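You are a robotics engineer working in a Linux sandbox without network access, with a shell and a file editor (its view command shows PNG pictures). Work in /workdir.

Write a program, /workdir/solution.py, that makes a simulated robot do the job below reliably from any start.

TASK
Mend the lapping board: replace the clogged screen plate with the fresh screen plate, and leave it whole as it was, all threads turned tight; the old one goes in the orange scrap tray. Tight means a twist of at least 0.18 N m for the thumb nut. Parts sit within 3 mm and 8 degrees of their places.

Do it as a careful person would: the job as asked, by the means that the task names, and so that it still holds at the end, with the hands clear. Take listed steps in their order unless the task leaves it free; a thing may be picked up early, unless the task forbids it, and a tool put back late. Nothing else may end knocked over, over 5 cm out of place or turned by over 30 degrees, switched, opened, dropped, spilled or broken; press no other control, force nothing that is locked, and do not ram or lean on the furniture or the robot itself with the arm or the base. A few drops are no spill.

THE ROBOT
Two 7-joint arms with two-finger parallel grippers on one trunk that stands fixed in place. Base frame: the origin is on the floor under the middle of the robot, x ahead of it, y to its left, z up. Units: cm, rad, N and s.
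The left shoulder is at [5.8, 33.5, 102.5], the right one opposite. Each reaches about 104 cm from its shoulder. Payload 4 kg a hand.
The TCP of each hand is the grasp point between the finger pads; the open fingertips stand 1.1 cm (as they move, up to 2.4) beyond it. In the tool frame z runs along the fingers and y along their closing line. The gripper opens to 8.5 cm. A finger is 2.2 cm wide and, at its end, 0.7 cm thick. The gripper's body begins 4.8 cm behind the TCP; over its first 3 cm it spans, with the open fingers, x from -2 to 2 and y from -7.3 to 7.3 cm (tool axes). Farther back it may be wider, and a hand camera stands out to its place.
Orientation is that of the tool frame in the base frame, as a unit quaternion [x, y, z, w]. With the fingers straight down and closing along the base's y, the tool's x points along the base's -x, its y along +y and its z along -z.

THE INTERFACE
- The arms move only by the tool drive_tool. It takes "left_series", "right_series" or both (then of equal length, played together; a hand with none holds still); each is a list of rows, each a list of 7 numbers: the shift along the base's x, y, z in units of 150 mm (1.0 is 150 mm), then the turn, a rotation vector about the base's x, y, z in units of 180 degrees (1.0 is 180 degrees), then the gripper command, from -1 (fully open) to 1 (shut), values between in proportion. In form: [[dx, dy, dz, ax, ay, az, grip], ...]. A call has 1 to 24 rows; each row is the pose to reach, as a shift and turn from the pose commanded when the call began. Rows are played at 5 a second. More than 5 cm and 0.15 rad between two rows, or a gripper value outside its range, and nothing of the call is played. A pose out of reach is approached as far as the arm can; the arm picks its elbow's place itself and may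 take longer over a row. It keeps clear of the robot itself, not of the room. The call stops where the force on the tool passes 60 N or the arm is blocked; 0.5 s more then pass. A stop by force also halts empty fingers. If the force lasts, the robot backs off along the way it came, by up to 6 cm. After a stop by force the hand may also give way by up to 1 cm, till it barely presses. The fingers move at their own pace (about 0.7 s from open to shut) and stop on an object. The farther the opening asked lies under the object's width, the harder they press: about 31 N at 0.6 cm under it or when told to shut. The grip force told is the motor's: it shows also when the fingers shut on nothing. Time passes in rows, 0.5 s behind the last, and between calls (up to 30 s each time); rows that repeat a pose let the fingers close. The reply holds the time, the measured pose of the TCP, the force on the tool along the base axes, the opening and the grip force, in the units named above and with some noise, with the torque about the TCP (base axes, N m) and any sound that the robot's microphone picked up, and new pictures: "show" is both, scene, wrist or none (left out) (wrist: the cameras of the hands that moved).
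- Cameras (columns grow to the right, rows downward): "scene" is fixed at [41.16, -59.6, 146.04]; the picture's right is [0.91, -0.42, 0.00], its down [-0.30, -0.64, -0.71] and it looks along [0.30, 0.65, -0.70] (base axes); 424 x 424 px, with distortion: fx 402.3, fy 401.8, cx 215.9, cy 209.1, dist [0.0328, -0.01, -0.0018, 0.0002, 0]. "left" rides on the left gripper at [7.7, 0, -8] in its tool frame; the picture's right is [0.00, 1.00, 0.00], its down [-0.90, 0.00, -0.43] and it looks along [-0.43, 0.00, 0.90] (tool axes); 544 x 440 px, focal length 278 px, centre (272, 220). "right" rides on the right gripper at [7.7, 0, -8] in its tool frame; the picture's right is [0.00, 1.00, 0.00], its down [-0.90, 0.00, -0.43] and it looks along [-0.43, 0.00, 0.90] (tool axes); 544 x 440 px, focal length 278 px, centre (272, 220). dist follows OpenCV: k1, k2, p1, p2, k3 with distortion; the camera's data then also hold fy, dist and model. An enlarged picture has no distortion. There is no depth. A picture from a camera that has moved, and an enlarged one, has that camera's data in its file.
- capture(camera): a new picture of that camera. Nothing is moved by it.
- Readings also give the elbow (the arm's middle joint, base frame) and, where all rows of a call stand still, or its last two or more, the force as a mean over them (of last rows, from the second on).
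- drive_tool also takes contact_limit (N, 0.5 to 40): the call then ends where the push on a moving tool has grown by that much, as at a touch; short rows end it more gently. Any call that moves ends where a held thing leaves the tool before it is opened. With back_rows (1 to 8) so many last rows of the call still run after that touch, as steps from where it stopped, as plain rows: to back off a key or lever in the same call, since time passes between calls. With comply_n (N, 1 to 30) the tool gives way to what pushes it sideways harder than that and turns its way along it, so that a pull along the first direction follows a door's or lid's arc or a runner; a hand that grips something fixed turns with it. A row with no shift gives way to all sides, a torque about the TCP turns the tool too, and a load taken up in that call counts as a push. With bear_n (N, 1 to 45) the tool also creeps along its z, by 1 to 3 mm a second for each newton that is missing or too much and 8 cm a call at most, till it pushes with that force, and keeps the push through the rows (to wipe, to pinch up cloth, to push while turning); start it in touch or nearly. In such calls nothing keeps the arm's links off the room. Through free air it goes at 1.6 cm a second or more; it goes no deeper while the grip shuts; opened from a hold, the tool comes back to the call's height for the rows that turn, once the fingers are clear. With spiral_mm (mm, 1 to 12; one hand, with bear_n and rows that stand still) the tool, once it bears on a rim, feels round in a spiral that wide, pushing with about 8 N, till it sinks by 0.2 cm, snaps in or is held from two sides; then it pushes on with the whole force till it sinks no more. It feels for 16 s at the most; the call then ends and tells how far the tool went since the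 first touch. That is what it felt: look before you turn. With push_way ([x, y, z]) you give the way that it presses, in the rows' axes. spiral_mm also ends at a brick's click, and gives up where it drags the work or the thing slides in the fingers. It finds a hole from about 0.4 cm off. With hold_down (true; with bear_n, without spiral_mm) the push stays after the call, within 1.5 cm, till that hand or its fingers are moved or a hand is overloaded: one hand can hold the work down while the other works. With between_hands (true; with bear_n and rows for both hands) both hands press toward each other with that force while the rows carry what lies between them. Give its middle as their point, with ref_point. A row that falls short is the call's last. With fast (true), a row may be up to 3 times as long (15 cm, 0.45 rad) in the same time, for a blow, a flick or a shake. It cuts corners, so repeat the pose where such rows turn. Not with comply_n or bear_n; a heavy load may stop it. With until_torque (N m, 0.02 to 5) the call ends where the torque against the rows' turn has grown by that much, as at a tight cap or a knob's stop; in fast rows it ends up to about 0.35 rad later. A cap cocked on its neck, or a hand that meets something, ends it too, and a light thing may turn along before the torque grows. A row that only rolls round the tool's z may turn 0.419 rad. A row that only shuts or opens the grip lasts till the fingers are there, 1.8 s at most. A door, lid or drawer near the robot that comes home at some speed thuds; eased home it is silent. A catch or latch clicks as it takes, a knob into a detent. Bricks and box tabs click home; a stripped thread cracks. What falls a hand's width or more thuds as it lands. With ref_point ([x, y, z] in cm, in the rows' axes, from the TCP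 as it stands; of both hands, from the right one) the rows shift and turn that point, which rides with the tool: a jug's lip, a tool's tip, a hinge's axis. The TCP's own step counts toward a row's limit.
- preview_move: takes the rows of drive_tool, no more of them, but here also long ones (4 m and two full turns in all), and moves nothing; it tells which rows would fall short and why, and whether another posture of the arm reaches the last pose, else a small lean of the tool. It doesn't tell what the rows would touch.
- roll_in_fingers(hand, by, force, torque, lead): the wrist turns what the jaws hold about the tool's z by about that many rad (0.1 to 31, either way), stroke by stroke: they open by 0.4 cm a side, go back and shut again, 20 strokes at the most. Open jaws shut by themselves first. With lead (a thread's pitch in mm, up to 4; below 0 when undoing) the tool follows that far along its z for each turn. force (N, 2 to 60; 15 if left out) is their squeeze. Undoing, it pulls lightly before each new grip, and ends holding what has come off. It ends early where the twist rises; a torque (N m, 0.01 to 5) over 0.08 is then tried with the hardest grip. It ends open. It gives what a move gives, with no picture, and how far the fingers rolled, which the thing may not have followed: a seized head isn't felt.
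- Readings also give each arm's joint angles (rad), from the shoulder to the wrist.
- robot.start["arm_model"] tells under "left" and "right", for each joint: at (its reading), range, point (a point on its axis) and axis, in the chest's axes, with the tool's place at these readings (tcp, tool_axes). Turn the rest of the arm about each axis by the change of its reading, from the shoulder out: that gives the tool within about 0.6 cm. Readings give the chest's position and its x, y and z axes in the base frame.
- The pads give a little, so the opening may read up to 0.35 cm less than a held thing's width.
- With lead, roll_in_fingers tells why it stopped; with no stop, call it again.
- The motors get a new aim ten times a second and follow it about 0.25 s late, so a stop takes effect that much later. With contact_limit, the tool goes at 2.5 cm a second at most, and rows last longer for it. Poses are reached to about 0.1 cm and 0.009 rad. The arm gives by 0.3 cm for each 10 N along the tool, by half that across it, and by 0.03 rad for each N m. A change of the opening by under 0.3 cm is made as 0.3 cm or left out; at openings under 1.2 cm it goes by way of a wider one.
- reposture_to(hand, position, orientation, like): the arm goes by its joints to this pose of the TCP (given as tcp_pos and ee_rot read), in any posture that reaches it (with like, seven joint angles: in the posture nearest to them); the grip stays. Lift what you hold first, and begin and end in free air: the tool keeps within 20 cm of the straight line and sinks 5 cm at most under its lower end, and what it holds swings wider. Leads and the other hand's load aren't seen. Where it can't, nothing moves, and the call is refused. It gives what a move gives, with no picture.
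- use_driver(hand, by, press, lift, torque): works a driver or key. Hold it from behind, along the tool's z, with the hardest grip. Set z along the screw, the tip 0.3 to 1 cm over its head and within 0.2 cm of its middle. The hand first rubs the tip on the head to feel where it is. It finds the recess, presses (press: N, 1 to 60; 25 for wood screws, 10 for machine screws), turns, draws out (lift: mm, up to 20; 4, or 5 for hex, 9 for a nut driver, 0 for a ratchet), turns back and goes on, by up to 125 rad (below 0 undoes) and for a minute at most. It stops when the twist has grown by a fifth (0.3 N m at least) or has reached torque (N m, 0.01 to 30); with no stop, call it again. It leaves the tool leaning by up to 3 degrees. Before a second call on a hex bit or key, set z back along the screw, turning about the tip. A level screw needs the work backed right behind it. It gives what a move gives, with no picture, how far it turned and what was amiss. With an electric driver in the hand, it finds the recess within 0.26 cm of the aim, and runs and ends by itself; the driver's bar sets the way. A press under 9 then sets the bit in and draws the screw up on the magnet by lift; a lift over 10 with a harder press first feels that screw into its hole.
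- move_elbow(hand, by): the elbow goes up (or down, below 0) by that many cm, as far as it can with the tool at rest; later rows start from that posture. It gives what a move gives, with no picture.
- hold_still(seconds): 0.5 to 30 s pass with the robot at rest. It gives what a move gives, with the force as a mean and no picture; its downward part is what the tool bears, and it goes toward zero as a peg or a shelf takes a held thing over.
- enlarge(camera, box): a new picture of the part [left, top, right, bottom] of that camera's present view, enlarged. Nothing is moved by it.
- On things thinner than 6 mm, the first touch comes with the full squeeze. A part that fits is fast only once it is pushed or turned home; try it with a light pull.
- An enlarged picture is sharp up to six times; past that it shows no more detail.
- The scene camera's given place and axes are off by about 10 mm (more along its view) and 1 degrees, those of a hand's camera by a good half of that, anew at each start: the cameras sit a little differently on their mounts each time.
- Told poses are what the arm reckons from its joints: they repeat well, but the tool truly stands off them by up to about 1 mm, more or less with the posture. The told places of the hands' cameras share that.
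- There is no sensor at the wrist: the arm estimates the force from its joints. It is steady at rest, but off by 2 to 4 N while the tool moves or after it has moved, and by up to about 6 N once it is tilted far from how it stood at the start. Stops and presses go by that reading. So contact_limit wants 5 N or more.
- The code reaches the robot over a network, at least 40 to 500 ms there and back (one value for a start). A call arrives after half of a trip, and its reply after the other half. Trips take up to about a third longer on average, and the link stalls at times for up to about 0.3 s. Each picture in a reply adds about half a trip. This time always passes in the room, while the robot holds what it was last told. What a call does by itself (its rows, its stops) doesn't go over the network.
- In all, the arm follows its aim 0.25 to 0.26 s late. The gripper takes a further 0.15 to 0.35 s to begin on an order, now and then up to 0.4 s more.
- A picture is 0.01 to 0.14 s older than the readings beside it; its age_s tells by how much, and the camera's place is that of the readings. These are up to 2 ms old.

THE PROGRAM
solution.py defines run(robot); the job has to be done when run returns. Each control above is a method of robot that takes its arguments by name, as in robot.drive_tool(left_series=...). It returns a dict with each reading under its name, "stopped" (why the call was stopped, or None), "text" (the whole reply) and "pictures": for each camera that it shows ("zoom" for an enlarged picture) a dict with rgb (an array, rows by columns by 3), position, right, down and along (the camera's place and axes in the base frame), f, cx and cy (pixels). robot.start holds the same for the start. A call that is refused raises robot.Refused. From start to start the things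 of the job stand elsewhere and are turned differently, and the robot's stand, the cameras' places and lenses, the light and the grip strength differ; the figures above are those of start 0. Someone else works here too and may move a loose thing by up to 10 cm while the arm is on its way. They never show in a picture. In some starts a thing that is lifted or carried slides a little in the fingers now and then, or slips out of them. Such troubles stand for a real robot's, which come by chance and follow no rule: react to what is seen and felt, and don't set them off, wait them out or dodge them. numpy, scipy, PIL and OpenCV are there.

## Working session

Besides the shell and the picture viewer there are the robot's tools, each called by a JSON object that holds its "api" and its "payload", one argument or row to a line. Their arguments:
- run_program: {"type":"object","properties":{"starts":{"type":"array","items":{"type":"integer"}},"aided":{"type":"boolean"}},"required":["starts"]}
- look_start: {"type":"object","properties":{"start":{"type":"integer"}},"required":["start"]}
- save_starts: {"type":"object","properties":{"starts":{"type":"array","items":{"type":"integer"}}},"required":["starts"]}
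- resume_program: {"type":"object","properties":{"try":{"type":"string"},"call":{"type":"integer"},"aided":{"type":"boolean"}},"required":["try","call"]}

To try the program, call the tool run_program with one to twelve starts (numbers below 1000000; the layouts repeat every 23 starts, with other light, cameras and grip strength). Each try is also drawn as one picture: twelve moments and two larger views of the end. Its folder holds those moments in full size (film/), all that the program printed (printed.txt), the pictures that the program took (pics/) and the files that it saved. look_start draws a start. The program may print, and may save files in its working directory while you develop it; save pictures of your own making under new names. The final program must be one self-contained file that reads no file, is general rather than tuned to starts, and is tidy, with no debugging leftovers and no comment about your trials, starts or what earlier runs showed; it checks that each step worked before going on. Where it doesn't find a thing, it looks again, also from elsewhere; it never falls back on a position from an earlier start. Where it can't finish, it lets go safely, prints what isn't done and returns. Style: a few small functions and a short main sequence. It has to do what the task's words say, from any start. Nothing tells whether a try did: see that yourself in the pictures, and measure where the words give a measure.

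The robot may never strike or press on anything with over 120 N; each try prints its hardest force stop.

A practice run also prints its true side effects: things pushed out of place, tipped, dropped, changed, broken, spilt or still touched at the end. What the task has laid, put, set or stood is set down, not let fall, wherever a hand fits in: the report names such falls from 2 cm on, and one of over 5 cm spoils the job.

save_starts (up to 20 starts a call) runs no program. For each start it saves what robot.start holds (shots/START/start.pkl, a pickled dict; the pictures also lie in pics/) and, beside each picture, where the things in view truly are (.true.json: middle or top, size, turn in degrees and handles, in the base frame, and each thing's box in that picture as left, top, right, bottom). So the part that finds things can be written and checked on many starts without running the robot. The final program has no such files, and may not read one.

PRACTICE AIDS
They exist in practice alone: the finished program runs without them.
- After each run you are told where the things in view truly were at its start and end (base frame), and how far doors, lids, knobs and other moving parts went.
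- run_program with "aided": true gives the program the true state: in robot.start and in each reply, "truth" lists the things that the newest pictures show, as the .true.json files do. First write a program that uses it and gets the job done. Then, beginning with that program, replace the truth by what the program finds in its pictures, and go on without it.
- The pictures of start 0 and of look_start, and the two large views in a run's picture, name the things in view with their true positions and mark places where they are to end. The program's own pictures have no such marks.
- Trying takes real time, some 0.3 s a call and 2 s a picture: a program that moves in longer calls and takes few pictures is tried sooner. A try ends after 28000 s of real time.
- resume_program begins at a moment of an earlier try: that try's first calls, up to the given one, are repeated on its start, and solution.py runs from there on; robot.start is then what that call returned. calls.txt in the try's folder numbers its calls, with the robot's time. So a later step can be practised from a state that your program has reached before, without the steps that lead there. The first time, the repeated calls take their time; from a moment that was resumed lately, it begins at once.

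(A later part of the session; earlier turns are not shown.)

```bash
cd /workdir && sed -n 700,1040p solution.py
```

```text
    def retire(self):
        if norm(self.at[:3, 3] - self.rest) > 3:
            back = 0.15 * (self.shoulder - self.at[:3, 3]) * [1, 1, 0]
            self.travel(shifted(self.at, back + max(90 - self.at[2, 3], 0) * UP))
            self.go(pose(self.rest, self.middle_yaw))

    def boxes(self, thing):
        """What of the hand and its load may hide that thing from the camera."""
        half, tip = self.width / 2, -finger_length(self.width)
        own = [((-2, -7.3, 4.8), (2, 7.3, 15)),
               ((-1.2, half, tip), (1.2, half + 1.3, 2)), ((-1.2, -half - 1.3, tip), (1.2, -half, 2)),
               ((-1.8, half, 1), (1.8, 7.5, 9)), ((-1.8, -7.5, 1), (1.8, -half, 9))]
        boxes = [(self.at, np.array(low), np.array(high)) for low, high in own]
        if self.load and self.load is not thing:
            boxes.append((self.load.at, self.load.shape.low - 0.3, self.load.shape.high + 0.3))
        return boxes

    def view(self, thing=None, margin=0.0):
        """A new picture: the whole view, or the part around a thing."""
        if thing is None:
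            picture = self.order("capture", camera=self.side)["pictures"][self.side]
        else:
            local = np.vstack([thing.shape.edges[:, :3] + (x, y, 0) for x, y in product((-margin, margin), repeat=2)])
            points = apply(inv(self.at @ CAMERA @ self.correction) @ thing.at, local)
            pixels = (272, 220) + 278 * points[:, :2] / points[:, 2:].clip(1)
            low, high = pixels.min(0).clip(0, (544, 440)), pixels.max(0).clip(0, (544, 440))
            size = np.clip(np.max((high - low) / (544, 440)), 1 / 6, 1) * np.array([544, 440])
            corner = ((low + high - size) / 2).clip(0, (544, 440) - size)
            box = [float(v) for v in np.floor(np.r_[corner, corner + size])]
            picture = self.order("enlarge", camera=self.side, box=box)["pictures"]["zoom"]
        self.last_view = View(picture, self.at @ CAMERA, self.correction, self.boxes(thing))
        return self.last_view

    def sight(self, thing, span, least=0.45):
        """The thing's pose from a new picture, if it is seen near where it should be."""
        view = self.view(thing, span[0] + 0.4)
        at, score = fit([view], thing.shape, thing.at, span)
        return None if score < least or thing.seated and look_alike(view, thing.shape, at) else at

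    def misses(self, thing):
        """Whether the place of the thing is in view and the thing is not there."""
        seen, edges = self.sight(thing, (0.4, 0.4, 0, 0, 0, 0.03)), thing.shape.edges
        return seen is None and len(self.last_view.shown(edges, thing.at)) > len(edges) / 4

    def study_load(self, sideways=True):
        """See how the load lies in the fingers; the sight of a small part only tells whether it has slid.

        The sides of a long part are not to be measured against a background of edges that run along with them.
        """
        thing = self.load
        for x, z, pitch in ((0.8, 0.5, 0.15), (2.0, 1.2, 0.5)):
            seen = self.sight(thing, (x, 0.1 * sideways, z, 0, pitch, 0.02 * sideways))
            if seen is not None:
                if thing.shape.long or self.last_view.gap(thing.shape.edges, thing.at, seen @ self.bias) > 0.1:
                    thing.at = seen @ self.bias
                    self.hold = inv(self.at) @ thing.at
                return


# ---------------------------------------------------------------- the workplace

LEANS = (0, 0.2, 0.35, 0.5, 0.6, -0.2, -0.35)
STROKE, TORQUES = 5.4, (0.3, 0.25, 0.21)
FEELERS = [pose((radius * np.cos(hour * PI / 6), radius * np.sin(hour * PI / 6), 0))
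           for radius, hours in ((0.16, (0, 6, 2, 8, 4, 10)), (0.3, (1, 7, 3, 9, 5, 11, 0, 6, 2, 8, 4, 10)))
           for hour in hours]
FENCE_TIPS = pose((0, 1.6, -1.9), roll=0.245) @ pose((0, -1.6, 1.9))       # off its studs, it tips onto its pads
MEETING, STAND_OFF = (64, 0, 100), pose(12 * UP)        # where the hands pass a part, and whence they come
ATTEMPTS = 8


def seat(z, x=0.0, yaw=0.0):
    return pose((x, 0, z - BASE_TOP), yaw)


def swings_about(stud):
    """Small turns of a long part about one stud, by which its other hole may find the other stud."""
    return [stud.seat @ pose(yaw=yaw) @ inv(stud.seat) for yaw in (0.013, -0.013)]


def as_gripped(thing):
    """The thing's pose as it will be once the fingers have shut on it: they take a little roll out of the fence."""
    if thing.kind is not FENCE:
        return thing.at
    yaw, pitch, roll = Rotation.from_matrix(thing.at[:3, :3]).as_euler("ZYX")
    rail = np.array([0, FENCE.grip.y, 0])
    return pose(apply(thing.at, rail), yaw, pitch, roll - np.clip(roll, -0.3, 0.3)) @ pose(-rail)


def ways_to_lie(thing, at):
    """The shapes and rough poses that a part seen at this pose may have; the fence's pads may be on either side."""
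    poses = (at, at @ pose((0, 2 * FENCE.grip.y, 0), PI)) if thing.kind is FENCE else (at,)
    return product(LIES.get(thing.kind, [thing.kind]), poses)


def grasp_on(thing, yaw=0.0, lean=0.0, shift=0.0):
    """The pose of the hand in the frame of the thing."""
    grip, corner = thing.shape.grip, 1.1 * abs(np.sin(lean))
    depth = min(grip.depth, min(grip.deepest, apply(thing.at, (0, grip.y, 0))[2] - TABLE - 0.12) - corner)
    tips = pose((0, grip.y, 0), yaw) @ pose((shift - grip.shift, 0, -depth), pitch=lean)
    return tips @ pose(finger_length(grip.width) * UP)


def finger_points(grip):
    """Points on the outside of the opened fingers and their knuckles, in the hand's frame."""
    inner, tip = (grip.width + FINGER_ROOM) / 2, -finger_length(grip.width)
    spots = [(inner, tip), (inner + 0.8, tip), (inner + 1.4, tip + 1.5), (inner + 2.2, 2), (7.3, 4.6)]
    return np.array([(x, side * y, z) for x in (-1.1, 0, 1.1) for side in (-1, 1) for y, z in spots])


def meeting_poses(giver, taker):
    """Poses for two hands to meet, each from its own side; the taker's is given in the frame of the giver."""
    y = np.sign(giver.shoulder[1]) * (UP - taker[:3, 2])
    z = np.cross((1, 0, 0), y)
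    level = np.eye(4)
    level[:3, :3] = [axis / norm(axis) for axis in (np.cross(y, z), y, z)]
    options = [pose(MEETING, pitch=pitch) @ level @ pose(-taker[:3, 3] / 2) for pitch in (-PI / 4, 3 * PI / 4)]
    at = max(options, key=lambda at: (at + at @ taker)[:3, 2] @ (-1, 0, 0.5))       # wrists high and near
    return at, at @ taker


def second_grasp(giver):
    """The grasp by its proper top for the giver's load: away from its fingers or across them, easy on the wrist."""
    def merit(grasp):
        taker = giver.hold @ thing.shape.proper @ grasp
        return norm(taker[:3, 3]) - abs(taker[1, 1]) + 0.1 * meeting_poses(giver, taker)[1][:3, 0] @ (-1, 0, 1)

    thing, ends = giver.load, 2 if giver.load.shape.long else 24
    righted = Thing(thing.name, thing.kind, at=pose(MEETING))
    return max((grasp_on(righted, 2 * PI * k / ends) for k in range(ends)), key=merit)


class Bench:
    """Where the things are, and the ways to find and to move them."""

    def __init__(self, robot):
        self.hands = [Hand(robot, "left", 1), Hand(robot, "right", -1)]
        self.hand = self.hands[0]
        self.board, self.tray = Thing("lapping board", BOARD), Thing("scrap tray", TRAY)
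        self.fresh = Thing("fresh screen plate", FRESH_PLATE, seat(77.0))
        self.old = Thing("clogged screen plate", OLD_PLATE, seat(77.0), True)
        self.fence = Thing("guide fence", FENCE, seat(79.0), True)
        self.studs, self.clamps, self.collars, self.nuts = (
            [Thing(name, shape, seat(z, x, PI / 2), True) for x in (-STUD_X, STUD_X)]
            for name, shape, z in (("stud", STUD, STUD_TIP), ("screen clamp", CLAMP, 78.2),
                                   ("nylon collar", COLLAR, 79.8), ("thumb nut", NUT, 81.3)))
        self.stack = [self.fresh, *self.clamps, self.fence,
                      self.collars[0], self.nuts[0], self.collars[1], self.nuts[1]]
        self.things = [self.board, self.tray, self.old, *self.studs, *self.stack]
        self.table, self.reserved, self.blocked, self.retries = None, [], [], 0

    def persist(self, failure, step, *arguments):
        """Do a step; after a mishap, find again what has got lost and try anew."""
        for self.retries in range(ATTEMPTS):
            try:
                if self.hand.opening == 0 and not self.hand.load:
                    self.hand.let_go()
                for hand in self.hands:
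                    hand.unfold()
                for thing in self.things:
                    if thing.lost or len(thing.balked) in (3, 6):
                        self.look_for(thing)
                return step(*arguments)
            except Mishap as mishap:
                print(f"Trying again: {mishap}.")
        raise Trouble(failure)

    def hand_for(self, at):
        """The hand that is at work with a load, or else the nearer one."""
        return min(self.hands, key=lambda hand: (not hand.load, not hand.calibrated, hand.stretch(at)))

    def use(self, hand):
        """Take the other hand out of the way of this one."""
        for other in self.hands:
            if other is not hand:
                other.retire()
        self.hand = hand
        return hand

    def follow_board(self):
        for thing in self.things:
            if thing.seated:
                thing.at = self.board.at @ thing.seat

    # ------------------------------------------------------------ finding

    def survey(self):
        """Find board, tray and fresh plate; gives the pictures with the hands that took them."""
        left, right = self.hands
        heights, shots = {self.board: BASE_TOP, self.tray: TRAY_RIM, self.fresh: REST_TOP + 0.8}, []
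        for places in ([(right, 63, -22), (left, 63, 34), (right, 55, -14), (left, 55, 16)],
                       [(left, 68, 20), (right, 68, -30), (left, 60, 50), (right, 66, -6)]):
            for hand, x, y in places:
                hand.travel(hand.within_reach(pose((x, y, 106), PI, 0.2)))
                shots.append((hand, hand.view()))
            for thing, z in heights.items():
                matches = ranked(match for _, view in shots for match in search(view, thing.shape, z))
                thing.at = matches[0] if matches else None
            unseen = [thing.name for thing in heights if thing.at is None]
            if not unseen:
                self.follow_board()
                return shots
        raise Trouble(f"the {unseen[0]} was not found")

    def prepare(self):
        """Survey the table, set the hand cameras right on a nut and map where the table is bare."""
        shots = self.persist("the table could not be looked over", self.survey)
        for hand in reversed(self.hands):
            nut = min(self.nuts, key=lambda nut: hand.stretch(nut.at))
            if hand.stretch(nut.at) < REACH + 7:
                self.persist(f"the {hand.side} camera could not be set right", self.calibrate, hand, nut)
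        for hand, view in shots:
            view.camera = view.told @ hand.correction
        self.table = np.any([bare_table(view) for _, view in shots], axis=0)

    def calibrate(self, hand, nut):
        """Look at the nut from several sides, and find the camera mount that makes all sights agree."""
        def misfit(x):
            gaps = [apply(inv(told @ twist(x[:6])), (*x[6:], height)) for told, _ in sights]
            gaps = [np.r_[(p[:2] - q[:2] * p[2] / q[2]) / 0.02, (p[2] - q[2]) / 0.2] for p, (_, q) in zip(gaps, sights)]
            return np.r_[np.ravel(gaps), x[:3] / 0.6, x[3:6] / 0.012]

        self.use(hand)
        self.follow_board()
        sights, height, expected = [], nut.at[2, 3], nut.at
        for turn, *offset in ((0, 7.7, 0, 9), (0, 8, 3, 13), (-1.4, 2, 0, 5), (0, 2, 0, 4.5), (1.4, 2, 0, 4.5)):
            hand.travel(hand.within_reach(pose(nut.at[:3, 3], hand.outward(nut.at) + turn) @ pose(offset)))
            view = hand.view(nut, 2.4)
            at, score = fit([view], NUT, nut.at, (2.2, 2.2, 1.2, 0, 0, 0))
            if score > 0.4:
                sights.append((view.told, apply(inv(view.camera), at[:3, 3])))
                solved = least_squares(misfit, np.r_[np.zeros(6), at[:2, 3]])
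                hand.correction, nut.at = twist(solved.x[:6]), pose((*solved.x[6:], height))
        hand.calibrated = len(sights) == 5 and np.std(solved.fun[:-6]) < 1.5
        if not hand.calibrated:
            hand.correction, self.board.lost = np.eye(4), True
            raise Mishap("the sights of the nut do not agree")
        self.board.at = shifted(self.board.at, nut.at[:3, 3] - expected[:3, 3])
        self.follow_board()

    def approach(self, hand, thing, like=None, aside=0.0):
        """Bring the camera over the thing, with the hand turned like the given pose.

        Over the board and the tray the hand stands crosswise, so that a long load hides little of them.
        """
        offset = pose((1, aside, 13) if thing.shape.long else (7, aside, 6.5))
        if thing.shape in (BOARD, TRAY):
            offset, lean = pose((5, aside, 15)), angles(hand.at)[2]
            likes = [pose(thing.at[:3, 3], yaw_of(thing.at) + turn, lean) for turn in (-PI / 2, PI / 2)]
            like = min(likes, key=lambda like: hand.effort(like @ offset))
        elif like is None:
            like = pose(yaw=hand.outward(thing.at), pitch=np.clip((hand.stretch(thing.at) - REACH) / 25, 0, 0.6))
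        hand.travel(hand.within_reach(shifted(like, (thing.at - like)[:3, 3]) @ offset))

    def find(self, hand, thing, like=None):
        """Measure the thing from close by; each new attempt looks from another place."""
        self.approach(hand, thing, like, (0, 2, -2)[self.retries % 3])
        if thing.seated:
            self.see(hand, self.board)
        self.see(hand, thing)

    def see(self, hand, thing):
        """Measure the thing from where the hand is."""
        shape = thing.shape
        span = (0.6 if thing.seated else 1.2,) * 2 + (0.7 * (shape is NUT and thing.seated), 0, 0)
        at = hand.sight(thing, span + (0.08 if shape.long else 0.25,))
        if at is None:
            (self.board if shape is STUD else thing).lost = True
            raise Mishap(f"the {thing.name} was not where it was expected")
        thing.at = at
        if thing is self.board:
            self.follow_board()

    def rivals(self, thing):
        """The other loose parts whose places are known."""
        parts = (self.old, *self.stack) if thing.shape.grip else ()
        return [other for other in parts if other is not thing and not other.lost]

    def guesses(self, view, thing, middle, radius):
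        """Sightings around that point at which the picture may show the thing, rather than another part."""
        rivals = [other for other in self.rivals(thing) if not (other.seated and thing.covers(other))]
        known = [view.project(mark) for other in rivals for mark in other.marks()]
        reach, matches = radius + thing.kind.size[0] / 2 + 0.5, []
        area = middle[:2, 3] - reach, middle[:2, 3] + reach
        for shape in LIES.get(thing.kind, [thing.kind]):
            for z in (TABLE + shape.size[2] + 0.5, BASE_TOP + thing.seat[2, 3]) if shape.grip else (thing.at[2, 3],):
                matches += [(score, Thing(thing.name, shape, at=at)) for score, at in search(view, shape, z, area)]
        for sighting in ranked(matches):
            pixel = view.project(sighting.at[:3, 3])
            if apart(sighting.at, middle) < radius and all(norm(pixel - other) > 12 for other in known):
                known.append(pixel)
                yield sighting

    def confirm(self, hand, thing, sighting):
        """The sighting made exact, if close looks from two places agree on it and it is no other part."""
        shape, loose = sighting.shape, bool(sighting.shape.grip)
        self.approach(hand, sighting)
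        sighting.at = hand.sight(sighting, (1.6, 1.6, 2.2 * loose, 0, 0, 0.2), least=0.3)
        if sighting.at is None:
            return None
        views = [hand.last_view]
        self.approach(hand, sighting, aside=5)
        views.append(hand.view(sighting, 1.0))
        if loose:
            fits = [(*fit_in_depth(views, shape, at), shape) for shape, at in ways_to_lie(thing, sighting.at)]
            at, score, shape = max(fits, key=lambda found: found[1])
        else:
            at, score = fit(views[1:], shape, sighting.at, (0.4, 0.4, 0, 0, 0, 0.03))
        taken = any(norm(mark - at[:3, 3]) < 0.6 for other in self.rivals(thing) for mark in other.marks())
        mesh = not shape.long and np.mean([share_found(view, ring(0.58, 0), at) for view in views]) > 0.25
        pale = loose and max(share_tinted(view, shape, at) for view in views) < 0.15
        if score < 0.5 or taken or mesh or pale or all(look_alike(view, shape, at) for view in views):
            return None
        return Thing(thing.name, shape, at=at)

    def look_around(self, thing, middle, radius):
        """A sighting of the thing, if it is found from above that point."""
        hand = self.use(self.hand_for(middle))
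        hand.travel(hand.within_reach(pose((middle[0, 3] - 4, middle[1, 3], 104 if thing.shape.long else 95), PI, 0.2)))
        guesses = self.guesses(hand.view(), thing, middle, radius)
        return next(filter(None, (self.confirm(hand, thing, guess) for guess in guesses)), None)

    def look_for(self, thing):
        """Search where the thing was, and then farther and farther around."""
        places = (0, 0), (-8, 3), (8, -3), (0, -18), (0, 18), (-14, -18), (-14, 18), (14, -18), (14, 18)
        finds = (self.look_around(thing, shifted(thing.at, (x, y, 0)), 18) for x, y in places)
        sighting, thing.lost = next(filter(None, finds), None), False
        if sighting is None:
            raise Trouble(f"the {thing.name} is nowhere to be seen")
        thing.shape, thing.at = sighting.shape, sighting.at
        if thing.shape.grip:
            x, y, z = (thing.at - self.board.at @ thing.seat)[:3, 3]
            in_place = np.hypot(x, y) < 0.7 and -0.5 < z < 0.35 + THREAD_LENGTH * (thing.shape is NUT)
            thing.seated = in_place and thing.shape is thing.kind
        self.follow_board()

    def stray_part(self):
        """A part that should lie hidden under the nuts but is found on the table, if there is one."""
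        for part in (self.clamps[0], self.collars[0], self.clamps[1], self.collars[1]):
            sighting = self.look_around(part, part.at, 11.5)
```

```bash
cd /workdir && sed -n 1040,1380p solution.py
```

```text
            sighting = self.look_around(part, part.at, 11.5)
            if sighting and sighting.at[2, 3] < TABLE + part.shape.size[2] + 0.5:
                part.at, part.seated = sighting.at, False
                return part
        return None

    # ------------------------------------------------------------ planning

    def crowding(self, thing, at):
        """How many points of a hand at this pose would lie in other things."""
        points, count = apply(at, finger_points(thing.shape.grip)), 0
        for other in self.things:
            if other is not thing:
                local = apply(inv(other.at), points)
                count += np.sum(np.all(np.abs(local[:, :2]) < other.shape.high[:2] + 0.2, axis=1) & (local[:, 2] < 0))
        return count

    def plan(self, thing, goal=None):
        """The hand and the grasp that suit both the thing as it lies and its goal."""
        def hover(at):
            return shifted(at, max(CLEAR + 2.7 - at[2, 3], 0) * UP)

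        options, ends = [], 24 if thing.shape.turns == ROUND else 2
        goals = [] if goal is None else thing.shape.alike(goal)
        hands = [hand for hand in self.hands if hand.calibrated]
        for hand, k, lean, shift in product(hands, range(ends), LEANS, (0, 0.5, -0.5)):
            grasp = grasp_on(thing, 2 * PI * k / ends, lean, shift)
            at = as_gripped(thing) @ grasp
            slant = 3 * np.arccos(min(at[2, 2], 1)) + 8 * abs(at[2, 1])
            cost = hand.strain(hover(at)) + slant + (lean < 0) + 2 * abs(shift) + 0.5 * (hand is not self.hand)
            options.append((cost, hand, grasp, at))
        best = 100, None
        for cost, hand, grasp, at in sorted(options, key=lambda option: option[0]):
            if cost < best[0]:
                failed = [angle_between(at, other) for other in thing.balked if apart(at, other) < 3]
                cost += min((hand.strain(hover(alike @ grasp)) for alike in goals), default=0)
                cost += 2 * self.crowding(thing, at) + sum(3 * np.exp(-4 * angle ** 2) for angle in failed)
                best = min(best, (cost, (hand, grasp)), key=lambda option: option[0])
        if best[1] is None:
            raise Mishap(f"no grasp suits the {thing.name} as it lies")
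        return best[1]

    def free_spot(self, hand, thing, hold):
        """A pose on the bare table, near the thing, turned as on the board and with room for the fingers."""
        points = floor_plan(TABLE + thing.shape.size[2], PLAN_CELL)
        free = self.table.astype(np.uint8)
        taken = [other for other in self.things if other is not thing]
        for other in taken + [spot for spot in self.reserved if spot.name != thing.name]:
            corners = (apply(other.at, other.shape.corners)[:, :2] - points[0, 0, :2]) / PLAN_CELL
            cv2.fillConvexPoly(free, cv2.convexHull(np.round(corners).astype(np.int32)), 0)
        room = cv2.distanceTransform(free, cv2.DIST_L2, 5) * PLAN_CELL
        fingers = apply(inv(hold), finger_points(thing.shape.grip))
        low, high = thing.shape.low, thing.shape.high
        needed = np.vstack([patch(low[0], high[0], low[1], high[1]), fingers[fingers[:, 2] < 1.5]])
        blocked = sum(40 * (norm(points - spot[:3, 3], axis=-1) < 6) for spot in self.blocked)
        best = None, np.inf
        for turn in (pose(yaw=yaw) for yaw in np.arange(0, 2 * PI, PI / 24)):
            at = turn @ inv(hold)
            twisted = abs(wrap(yaw_of(at) - hand.middle_yaw))
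            askew = abs(wrap(yaw_of(turn) - yaw_of(self.board.at @ thing.seat), 2 * PI / thing.shape.turns))
            stretch = norm(points + apply(at, WRIST * UP) + (CLEAR - TABLE) * UP - hand.shoulder, axis=-1)
            spare = cv2.erode(room, stamp(apply(turn, needed), PLAN_CELL).astype(bool).astype(np.uint8))
            cost = (norm(points - thing.at[:3, 3], axis=-1) + 8 * (3 - spare).clip(0) + 3 * (twisted + askew)
                    + 2 * (stretch - REACH + 6).clip(0) + blocked)
            cost[(spare < 0.9) | (stretch > REACH - 0.7) | (twisted > YAW_RANGE - 0.2)] = np.inf
            if cost.min() < best[1]:
                best = shifted(turn, points[np.unravel_index(cost.argmin(), cost.shape)]), cost.min()
        if best[0] is None:
            raise Trouble(f"there is no room on the table for the {thing.name}")
        return best[0]

    def keep_room_for(self, thing):
        """Keep a spot on the table free for a large part that comes off later."""
        hand, grasp = self.plan(thing)
        self.reserved.append(Thing(thing.name, thing.shape, at=self.free_spot(hand, thing, inv(grasp))))

    # ------------------------------------------------------------ carrying

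    def grasp(self, thing, goal):
        """Shut the fingers on the thing; each new attempt takes another grasp."""
        hand, grasp = self.plan(thing, goal)
        self.use(hand).opening = thing.shape.grip.width + FINGER_ROOM
        thing.balked += (as_gripped(thing) @ grasp,)
        self.find(hand, thing, as_gripped(thing) @ grasp)
        target = as_gripped(thing) @ grasp
        hand.straddle(target, thing)
        hand.set_fingers(0)
        if not hand.take(thing, shifted(inv(grasp), (inv(hand.at) @ target)[:3, 3] * (1, 0, 1))):
            hand.let_go()
            raise Mishap(f"the {thing.name} lies amiss in the fingers")

    def fetch(self, thing, goal=None):
        """Have the thing in a hand, lifted clear."""
        if thing.shape is NUT and thing.seated:
            self.unscrew(thing)
        elif self.hand.load is not thing:
            self.grasp(thing, goal)
        hand, start = self.hand, self.hand.at[2, 3]
        if hand.feel_to(hand.raised(hand.at)[2, 3], 10) < STUD_TIP - CLEAR + 0.3:
            hand.feel_to(start, 5, beyond=0.3)
            hand.let_go()
            thing.lost = True
            raise Mishap(f"the {thing.name} would not come up")
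        thing.balked = ()
        return hand

    def set_down(self, hand, goal, slack, feelers=(), nudge=None):
        """Lower the load to its goal and let go once it stands there."""
        thing = hand.load
        hand.travel(hand.pose_for(goal))
        hand.lower(goal, slack, feelers)
        if nudge is not None:
            hand.push(nudge, 5)
        hand.let_go()
        thing.at = pose((*thing.at[:2, 3], goal[2, 3]), yaw_of(thing.at))

    def turn_over(self, giver):
        """Pass a part that has tumbled to the other hand, which takes it by its proper top; gives that hand."""
        thing, taker = giver.load, next(hand for hand in self.hands if hand is not giver)
        grasp, taker.opening = second_grasp(giver), thing.kind.grip.width + FINGER_ROOM
        meeting = meeting_poses(giver, giver.hold @ thing.shape.proper @ grasp)
        try:
            for hand, at in zip((giver, taker), meeting):
                hand.stand(at @ STAND_OFF)
                hand.go(at @ STAND_OFF)
            giver.go(meeting[0])
            giver.study_load()
            target = thing.at @ thing.shape.proper @ grasp
            taker.align(target @ pose(4 * UP))
            taker.push((target - taker.at)[:3, 3], 12)
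            taker.set_fingers(0)
            taker.check_width(Thing(thing.name, thing.kind))
            giver.let_go()
            self.hand, thing.shape = taker, thing.kind
            taker.take(thing, inv(grasp))
        finally:
            empty = giver if self.hand is taker else taker
            empty.let_go()
            empty.go(empty.at @ STAND_OFF)
            empty.stand(empty.at)
            empty.retire()
            self.hand.stand(self.hand.at)
        return taker

    def park(self, thing):
        """Lay the thing on the table, the right way up."""
        hand = self.fetch(thing)
        if thing.shape is not thing.kind:
            hand = self.turn_over(hand)
        spot = self.free_spot(hand, thing, hand.hold)
        self.blocked.append(spot)
        self.set_down(hand, spot, 1.1 if thing.shape.long else 0.5)     # a long part sags, so one end touches early
        self.blocked.pop()
        if thing.shape is FENCE:
            thing.at = thing.at @ FENCE_TIPS
        self.find(hand, thing, hand.at)

    def in_tray(self, plate):
        local = apply(inv(self.tray.at) @ plate.at, plate.shape.corners)
        return np.all(np.abs(local[:, :2]) < TRAY.high[:2]) and np.all(local[:, 2] < -0.5)

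    def scrap(self, plate):
        """Lay the plate in the tray if it is not there yet, and see that it is."""
        def floor():
            return self.tray.at @ pose((TRAY_FLOOR + plate.shape.size[2] - TRAY_RIM) * UP)

        if self.hand.load or not self.in_tray(plate):
            hand = self.fetch(plate, floor())
            self.find(hand, self.tray)
            self.set_down(hand, floor(), 0.9)
        hand = self.use(self.hand_for(plate.at))
        self.find(hand, self.tray)
        self.see(hand, plate)
        if not self.in_tray(plate):
            raise Mishap(f"the {plate.name} is not in the tray")

    def bed_is_ready(self, hand, part):
        """See that the parts on which this one comes to lie are still in their places."""
        below = [other for other in self.stack if part.covers(other)]
        for other in below:
            uppermost = not any(upper.covers(other) for upper in below)
            if uppermost and not other.doubted and (self.retries > 2 or hand.misses(other)):
                self.park(part)
                other.lost, other.doubted, other.seated = True, True, False
                return False
        return True

    def mount(self, part):
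        """Put the part over its stud or studs, a nut on the tip; every third attempt goes by way of the table."""
        if part.shape is not part.kind or self.retries % 3 == 2:
            self.park(part)
        hand = self.fetch(part, self.board.at @ part.seat)
        like = hand.pose_for(self.board.at @ part.seat)
        stud = min(self.studs, key=lambda stud: apart(stud.at, like @ CAMERA if part.shape.long else like))
        self.find(hand, self.board if part.shape.long else stud, like)
        if not self.bed_is_ready(hand, part):
            return
        if part.shape.long:
            hand.study_load()
            hand.travel(shifted(like, -4.5 * self.board.at[:3, 1]))
            self.see(hand, stud)
        self.board.at = shifted(self.board.at, (stud.at - self.board.at @ stud.seat)[:3, 3])
        above, slack = (THREAD_LENGTH, 0.3) if part.shape is NUT else (0.0, 0.6)
        # The rail of the fence just fits between the clamps, so they are set as far apart as their holes allow.
        outward = 0.2 * np.sign(part.seat[0, 3]) * self.board.at[:3, 0] if part.shape is CLAMP else None
        feelers = swings_about(stud) + FEELERS[:6] if part.shape.long else FEELERS
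        self.set_down(hand, shifted(self.board.at @ part.seat, above * UP), slack, feelers, outward)
        part.seated = True
        self.find(hand, part, hand.at)
        goal = self.board.at @ part.seat
        turned = part.shape.turns != ROUND and abs(wrap(yaw_of(part.at) - yaw_of(goal), PI)) > 0.04
        if apart(part.at, goal) > 0.6 or turned:
            raise Mishap(f"the {part.name} does not sit true")

    # ------------------------------------------------------------ the nuts

    def draw_near(self):
        """Draw the board a little toward the robot, by a nut, if an upright hand can't work on that nut."""
        def excess(nut):
            return self.hand_for(nut.at).stretch(shifted(self.board.at @ nut.seat, 4 * UP)) - REACH + 0.4

        for _ in range(5):
            nut = max((nut for nut in self.nuts if nut.seated), key=excess)
            if excess(nut) < 0:
                return
            hand = self.use(self.hand_for(nut.at))
            toward = -self.board.at[:3, 1] * np.sign(self.board.at[0, 1])
            like = pose(yaw=np.arctan2(toward[1], toward[0]), pitch=0.2)
            hand.opening = NUT.grip.width + FINGER_ROOM
            self.find(hand, nut, like)
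            hand.straddle(pose(nut.at[:3, 3]) @ like @ pose((finger_length(NUT.grip.width) - 1.1) * UP), nut)
            hand.set_fingers(0)
            hand.push(toward * np.clip(1.2 * excess(nut) + 0.8, 0.8, 4.5), 35)
            hand.let_go()
            self.look_for(self.board)
        raise Trouble("the board can't be brought within reach")

    def wind_up(self, nut, sense):
        """Set the open fingers around the nut, with the wrist wound back for a stroke in that sense."""
        hand = self.use(self.hand_for(nut.at))
        hand.opening = NUT.grip.width + FINGER_ROOM
        self.find(hand, nut)
        hand.straddle(pose(nut.at[:3, 3], hand.middle_yaw - sense * STROKE / 2) @ grasp_on(nut), nut)
        return hand, nut.at[2, 3] - (self.board.at @ nut.seat)[2, 3]

    def unscrew(self, nut):
        """Undo the nut stroke by stroke, till a light pull takes it off."""
        self.draw_near()
        hand, undone = self.wind_up(nut, 1)
        seated_z, rise = hand.at[2, 3] - undone, THREAD_PITCH * STROKE / (2 * PI)
        for _ in range(12):
            hand.stroke(STROKE, rise, 0)
            hand.check_width(nut)
            undone = min(undone + rise, THREAD_LENGTH)
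            if undone > THREAD_LENGTH - 0.02 and hand.push(UP, 6):
                hand.take(nut, inv(grasp_on(nut)))
                return
            hand.stroke(-STROKE, seated_z + undone - hand.at[2, 3], NUT.grip.width + FINGER_ROOM)
        raise Mishap("the thumb nut has not come off")

    def tighten(self, nut):
        """Run the nut down in long strokes, then turn it on till the torque is reached."""
        if not nut.seated:
            return
        hand, undone = self.wind_up(nut, -1)
        rise = THREAD_PITCH * STROKE / (2 * PI)
        for _ in range(min(int(undone / rise), 6)):
            if hand.stroke(-STROKE, -rise, 0, until_torque=0.5):
                break
            hand.check_width(nut)
            hand.stroke(STROKE, 0, NUT.grip.width + FINGER_ROOM)
        hand.screw(18, TORQUES[0])
        reached = any(hand.screw(3, torque) for torque in TORQUES)
        self.find(hand, nut)
        if nut.at[2, 3] - (self.board.at @ nut.seat)[2, 3] > 0.15 or not reached:
            raise Mishap("the thumb nut is not tight on its collar")

    def finish(self):
        """Put down what is still held and take the hands away."""
        if self.hand.load:
            with suppress(Trouble):
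                self.persist("", self.park, self.hand.load)
        for hand in (self.hand, *self.hands):
            with suppress(Mishap):
                if hand.load:
                    hand.feel_to(TABLE, 5)
                if hand.opening == 0:
                    hand.let_go()
                hand.retire()


# ---------------------------------------------------------------- the job

def uncover(bench, part):
    """Take off whatever lies over the place of this part, and lay it on the table."""
    for other in reversed(bench.stack):
        if other.seated and other.covers(part):
            uncover(bench, other)
            bench.persist(f"a {other.name} could not be taken off", bench.park, other)


def put_on(bench, part):
    uncover(bench, part)
    bench.persist(f"a {part.name} is not on the board", bench.mount, part)
    if part.shape is NUT:
        bench.persist("a thumb nut is not tight", bench.tighten, part)


def build_up(bench):
    """Put on the lowest part that is missing, till none is."""
    for _ in range(3 * len(bench.stack)):
        missing = [part for part in bench.stack if not part.seated]
        part = missing[0] if missing else bench.persist("the work could not be looked over", bench.stray_part)
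        if part is None:
            return
        put_on(bench, part)
    raise Trouble("the parts do not stay on the board")


def mend(bench):
    bench.prepare()
    bench.persist("the board is out of reach", bench.draw_near)
    bench.persist("the guide fence is out of reach", bench.keep_room_for, bench.fence)
    uncover(bench, bench.old)
    bench.persist("the clogged plate is not in the tray", bench.scrap, bench.old)
    build_up(bench)
    bench.persist("the clogged plate has not stayed in the tray", bench.scrap, bench.old)


def run(robot):
    bench = Bench(robot)
    try:
        mend(bench)
        print("The board is mended.")
    except Trouble as trouble:
        missing = ", ".join(part.name for part in bench.stack if not part.seated)
        print(f"Not finished: {trouble}. Not on the board: {missing or 'nothing'}.")
    finally:
        bench.finish()
```

```bash
cd /workdir; ls dev; cat dev/faults.py; cat dev/resume.py; cat dev/build.sh
```

```text
base.py
brief.sh
build.sh
cal.pkl
catch.py
deepcases.pkl
deepcases.py
e1.py
e2.py
e3.py
e4.py
e5.py
e6.py
e7.py
e8.py
ed.py
ends.py
faults.py
inhand.py
lib.py
mk219.py
mont.py
moves.py
ortho.py
part.sh
pics.py
resume.py
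sf.py
show.sh
srch.py
t1.py
t181.py
t2.py
t219.py
t219b.py
t3.py
t4.py
t5.py
t6.py
t7.py
t8.py
t_board.py
t_clamp.py
t_cross.py
t_deep.py
t_drift.py
t_joint.py
t_meet.py
t_neg.py
t_neg2.py
t_over.py
t_tint.py
t_yaw.py
takes.py
wrap.py
x.py
x0.py
x1.py
x10.py
x2.py
x3.py
x4.py
x5.py
x6.py
x7.py
x8.py
x9.py

# ---- injected faults (dev only). DROPS: {(name, n-th take): (rise, (dx, dy))}; SKIPS: stack indices; BLIND: stack indices
_takes = {}
_fetch0, _take0, _feel0 = Bench.fetch, Hand.take, Hand.feel_to
def take(self, thing, hold):
    r = _take0(self, thing, hold)
    n = _takes[thing.name] = _takes.get(thing.name, 0) + 1
    _S['drop'] = DROPS.get((thing.name, n))
    return r
def feel_to(self, z, force, beyond=0.0):
    if _S.get('drop') and self.load:
        (rise, side), _S['drop'] = _S['drop'], None
        print('NOTE fault: drop', self.load.name, rise, side)
        self.push(rise * UP, 10)
        if any(side): self.go(shifted(self.at, (*side, 0)))
        self.set_fingers(self.width + 0.7); self.drive([np.zeros(6)] * 3); self.set_fingers(0)
    return _feel0(self, z, force, beyond)
Hand.take, Hand.feel_to = take, feel_to
_put_on, _bed = put_on, Bench.bed_is_ready
def put_on(bench, part):
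    k = bench.stack.index(part)
    if k in SHIFTS:
        d = SHIFTS.pop(k); print('NOTE fault: belief shifted', part.name, d); part.at = shifted(part.at, (d[0], d[1], 0)) @ pose(yaw=d[2])
    if k in SKIPS:
        SKIPS.remove(k); print('NOTE fault: skipped', part.name, k); part.seated = True; bench.follow_board(); return
    _put_on(bench, part)
def bed(self, hand, part):
    k = self.stack.index(part)
    if k in BLIND:
        BLIND.remove(k); return True
    return _bed(self, hand, part)
Bench.bed_is_ready = bed
# TUMBLES: {(name, n-th fetch): lie name}
import dataclasses
_fetches = {}
def fetch(self, thing, goal=None):
    hand = _fetch0(self, thing, goal)
    n = _fetches[thing.name] = _fetches.get(thing.name, 0) + 1
    lie = globals().get('TUMBLES', {}).get((thing.name, n))
    if lie and thing.shape is thing.kind:
        print('NOTE fault: tumbling', thing.name, lie)
        lie, kind = globals()[lie], thing.kind
        thing.shape, thing.kind = dataclasses.replace(kind, edges=[kind.edges], proper=inv(lie.proper)), lie
        try:
            hand = self.turn_over(hand)
            self.set_down(hand, self.free_spot(hand, thing, hand.hold), 1.1)
        except Mishap as m:
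            raise Trouble(f'injection failed: {m}')
        thing.shape = thing.kind = kind; thing.lost = True
        raise Mishap('injected tumble')
    return hand
Bench.fetch = fetch
# resume.py RUN CALL faults.py : dev build that restores the state saved at CALL (resume at the last drive_tool before it)
import sys, base64, zlib, subprocess
run, call, faults = sys.argv[1], int(sys.argv[2]), sys.argv[3]
blob = base64.b64encode(zlib.compress(open(f'/workdir/runs/{run}/state{call:04d}.pkl', 'rb').read())).decode()
x = open(faults).read() + open('/workdir/dev/faults.py').read() + f'''
import base64, zlib
_S['call'] = {call}
Bench.prepare = lambda self: restore(self, pickle.loads(zlib.decompress(base64.b64decode("{blob}"))))
Bench.keep_room_for = lambda self, thing: None
_dn = Bench.draw_near
Bench.draw_near = lambda self: _dn(self) if any(n.seated for n in self.nuts) else None
_unc = uncover
def uncover(bench, part):
    if part is not bench.old or bench.old.seated: _unc(bench, part)
'''
open('/workdir/dev/x.py', 'w').write(x)
subprocess.run(['/workdir/dev/build.sh', 'dev', 'dev/x.py'])
#!/bin/bash
# build.sh            -> clean solution;  build.sh dev [extra.py] -> with the logging wrapper
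cd /workdir
cat src/[a-z]_*.py > clean.py
if [ "$1" = dev ]; then cat clean.py dev/wrap.py $2 > solution.py; else cp clean.py solution.py; fi
python3 -m py_compile solution.py && python3 -m pyflakes clean.py 2>/dev/null; wc -l clean.py
```

```bash
cd /workdir && cat dev/mk219.py; cat dev/t219.py | head -50; cat dev/x10.py; cat dev/pics.py; cat dev/ed.py; cat dev/part.sh
```

```text
exec(open('/workdir/dev/t219.py').read().split("run='039")[0]); run='039_start219'
def cal(ns,nut):
    corr=np.eye(4); sights=[]; height=81.3
    def misfit(x):
        gaps = [apply(inv(told @ twist(x[:6])), (*x[6:], height)) for told, _ in sights]
        gaps = [np.r_[(p[:2] - q[:2] * p[2] / q[2]) / 0.02, (p[2] - q[2]) / 0.2] for p, (_, q) in zip(gaps, sights)]
        return np.r_[np.ravel(gaps), x[:3] / 0.6, x[3:6] / 0.012]
    for n in ns:
        v=pview(run,n,corr); at,s=fit([v],NUT,nut,(2.2,2.2,1.2,0,0,0)); sights.append((v.told,apply(inv(v.camera),at[:3,3])))
        so=least_squares(misfit,np.r_[np.zeros(6),at[:2,3]]); corr,nut=twist(so.x[:6]),pose((*so.x[6:],height))
    print(so.x.round(3),np.std(so.fun[:-6])); return corr
L=cal((34,37,39,42,44),pose((74.5,20.9,81.3))); R=cal((18,21,24,26,29),pose((68.6,1.8,81.3)))
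st=pickle.load(open(sorted(glob.glob('/workdir/runs/033_start196/state*'))[3],'rb'))
d=np.radians; B=pose((71.63,11.38,75.2),d(-107.15))
T=[(B,False),(pose((69.5,-20,76.8),0),False),(pose((69.2,-20.1,75.2),PI),False),(B@pose((-10,0,5.8)),True),(B@pose((10,0,5.8)),True),
   (pose((71.5,11.3,79.6),d(-107)),False),(pose((83,11.1,75.2),d(-15)),False),(pose((71.1,-8.5,75.2),0),False),(pose((58.7,16.1,75.44),d(-113),0,0.245),False),
   (pose((63.9,32.6,74.8)),False),(pose((70,30.5,75.5)),False),(pose((64.9,-7,74.8)),False),(pose((58.1,-2.5,75.5)),False)]
st.update(things=T,kept=[],hand=0,hands=[(L,True,7.0,None,(None,None)),(R,True,7.0,None,(None,None))])
pickle.dump(st,open('/workdir/runs/039_start219/state0286.pkl','wb'))
exec(open('/workdir/dev/lib.py').read())
import sys
from scipy.optimize import least_squares
def pview(run,n,corr):
    f=glob.glob(f'/workdir/runs/{run}/pics/{n:03d}_*.png')[0]; j=json.load(open(f[:-4]+'.json'))
    told=np.eye(4); told[:3,:3]=np.array([j['right'],j['down'],j['along']]).T; told[:3,3]=j['position']
    u,_,vt=np.linalg.svd(told[:3,:3]); told[:3,:3]=u@vt
    return View(dict(j,rgb=cv2.imread(f)[...,::-1].copy()),told,corr)
CAMERA = np.array([[0, 0.9027, 0.4302, -7.7], [1, 0, 0, 0], [0, 0.4302, -0.9027, 8], [0, 0, 0, 1]])
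P=lambda at:(np.round(at[:3,3],2).tolist(),np.round(np.degrees(Rotation.from_matrix(at[:3,:3]).as_euler('ZYX')),2).tolist())
run='039_start219'
t=json.load(open('/workdir/shots/219/pics/000_scene.true.json')); print([x for x in (t['things'] if isinstance(t,dict) else t) if x['name'] in('lapping board','thumb nut')])
for n in (18,21,24,26,29,34,37,39,42,44,301,308,312,314,316,324,331):
    v=pview(run,n,np.eye(4)); print(n,P(v.told@inv(CAMERA)))
print('---')
nut=pose((74.5,20.9,81.3)); corr=np.eye(4); sights=[]; height=81.3
def misfit(x):
    gaps = [apply(inv(told @ twist(x[:6])), (*x[6:], height)) for told, _ in sights]
    gaps = [np.r_[(p[:2] - q[:2] * p[2] / q[2]) / 0.02, (p[2] - q[2]) / 0.2] for p, (_, q) in zip(gaps, sights)]
    return np.r_[np.ravel(gaps), x[:3] / 0.6, x[3:6] / 0.012]
for n in (34,37,39,42,44):
    v=pview(run,n,corr); at,s=fit([v],NUT,nut,(2.2,2.2,1.2,0,0,0)); sights.append((v.told,apply(inv(v.camera),at[:3,3])))
    so=least_squares(misfit,np.r_[np.zeros(6),at[:2,3]]); corr,nut=twist(so.x[:6]),pose((*so.x[6:],height))
print('corr',so.x[:3].round(2),np.degrees(so.x[3:6]).round(2),so.x[6:].round(2),np.std(so.fun[:-6]))
board=pose((71.5,11.3,75.2),np.radians(-107)); ims=[]
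v=pview(run,312,corr); hand=v.told@inv(CAMERA)
def inhand(n,span=(0.8,0.1,0.5,0,0.15,0.02)):
    v=pview(run,n,corr); hand=v.told@inv(CAMERA); hold=inv(pose((0,0,-0.8+1.1*0)) @ pose((-1.2,0,0),pitch=0.2)@pose((0,0,1.93)))
    at,s=fit([v],FRESH_PLATE,hand@hold,span); print(n,'plate',P(at),round(s,2),'in hand',P(inv(hand)@at),'holes',apply(at,[(-10,0,0),(10,0,0)]).round(2).tolist()); ims.append(draw(v,FRESH_PLATE.edges,at)); return at
inhand(308); pl=inhand(312); inhand(316); inhand(324,(2.0,0.1,1.2,0,0.5,0.02))
v=pview(run,312,corr); v.boxes=[(pl,FRESH_PLATE.low-0.3,FRESH_PLATE.high+0.3)]
at,s=fit([v],BOARD,board,(1.2,1.2,0,0,0,0.08)); print('312 board',P(at),s,apply(at,[(-10,0,0),(10,0,0)]).round(2).tolist()); ims.append(draw(v,BOARD.edges,at))
v=pview(run,314,corr); st,s=fit([v],STUD,at@pose((10,0,5.8)),(0.6,0.6,0,0,0,0)); print('314 stud',P(st),s); ims.append(draw(v,STUD.edges,st))
for n in (331,347,360):
    v=pview(run,n,corr); at,s=fit([v],BOARD,board,(1.2,1.2,0,0,0,0.08)); print(n,'board',P(at),s,apply(at,[(-10,0,0),(10,0,0)]).round(2).tolist())
sheet(ims,3)

DROPS, SKIPS, BLIND, SHIFTS = {}, [], [], {}
def mend(bench):
    bench.prepare(); bench.fresh.lost = True
    put_on(bench, bench.fresh)
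# pics.py RUN cols scale n n n ... : sheet of the program's own pictures (by position from the end if negative)
import sys,glob,cv2,numpy as np
run,cols,sc=sys.argv[1],int(sys.argv[2]),float(sys.argv[3]); fs=sorted(glob.glob(f'/workdir/runs/{run}/pics/*.png'),key=lambda f:int(f.split('/')[-1].split('_')[0]))
ims=[]
for a in sys.argv[4:]:
    f=fs[int(a)] if a[0]=='-' else next(f for f in fs if int(f.split('/')[-1].split('_')[0])==int(a))
    im=cv2.resize(cv2.imread(f),(int(544*sc),int(440*sc)),interpolation=cv2.INTER_AREA); cv2.putText(im,f.split('/')[-1][:-4],(3,14),0,.5,(255,0,255),1); ims.append(im)
ims+=[ims[0]*0]*(-len(ims)%cols)
cv2.imwrite('/workdir/m.png',np.vstack([np.hstack(ims[i:i+cols]) for i in range(0,len(ims),cols)]))
class F:
    def __init__(self,p): self.p='/workdir/'+p; self.s=open(self.p).read()
    def __enter__(self): return self
    def __exit__(self,t,*a):
        if t is None: open(self.p,'w').write(self.s)
    def __call__(self,a,b):
        assert self.s.count(a)==1,(a,self.s.count(a)); self.s=self.s.replace(a,b)
    def between(self,a,b,new):
        i=self.s.index(a); j=self.s.index(b,i) if b else len(self.s); self.s=self.s[:i]+new+self.s[j:]
#!/bin/bash
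# part.sh run t0 t1
grep -v -E "  stroke|LET_GO${X:+|$X}" /workdir/runs/$1/log.txt | awk -v a=$2 -v b=$3 '$1>=a && $1<=b' | sed 's/ | true/ |/; s/stopped in row/row/; s/ (left hand)//; s/ (right hand)//; s/-0\.0\([],]\)/0\1/g; s/\([[ ]\)0\.0\([],]\)/\10\2/g; s/, /,/g' | cut -c1-${W:-170}
```

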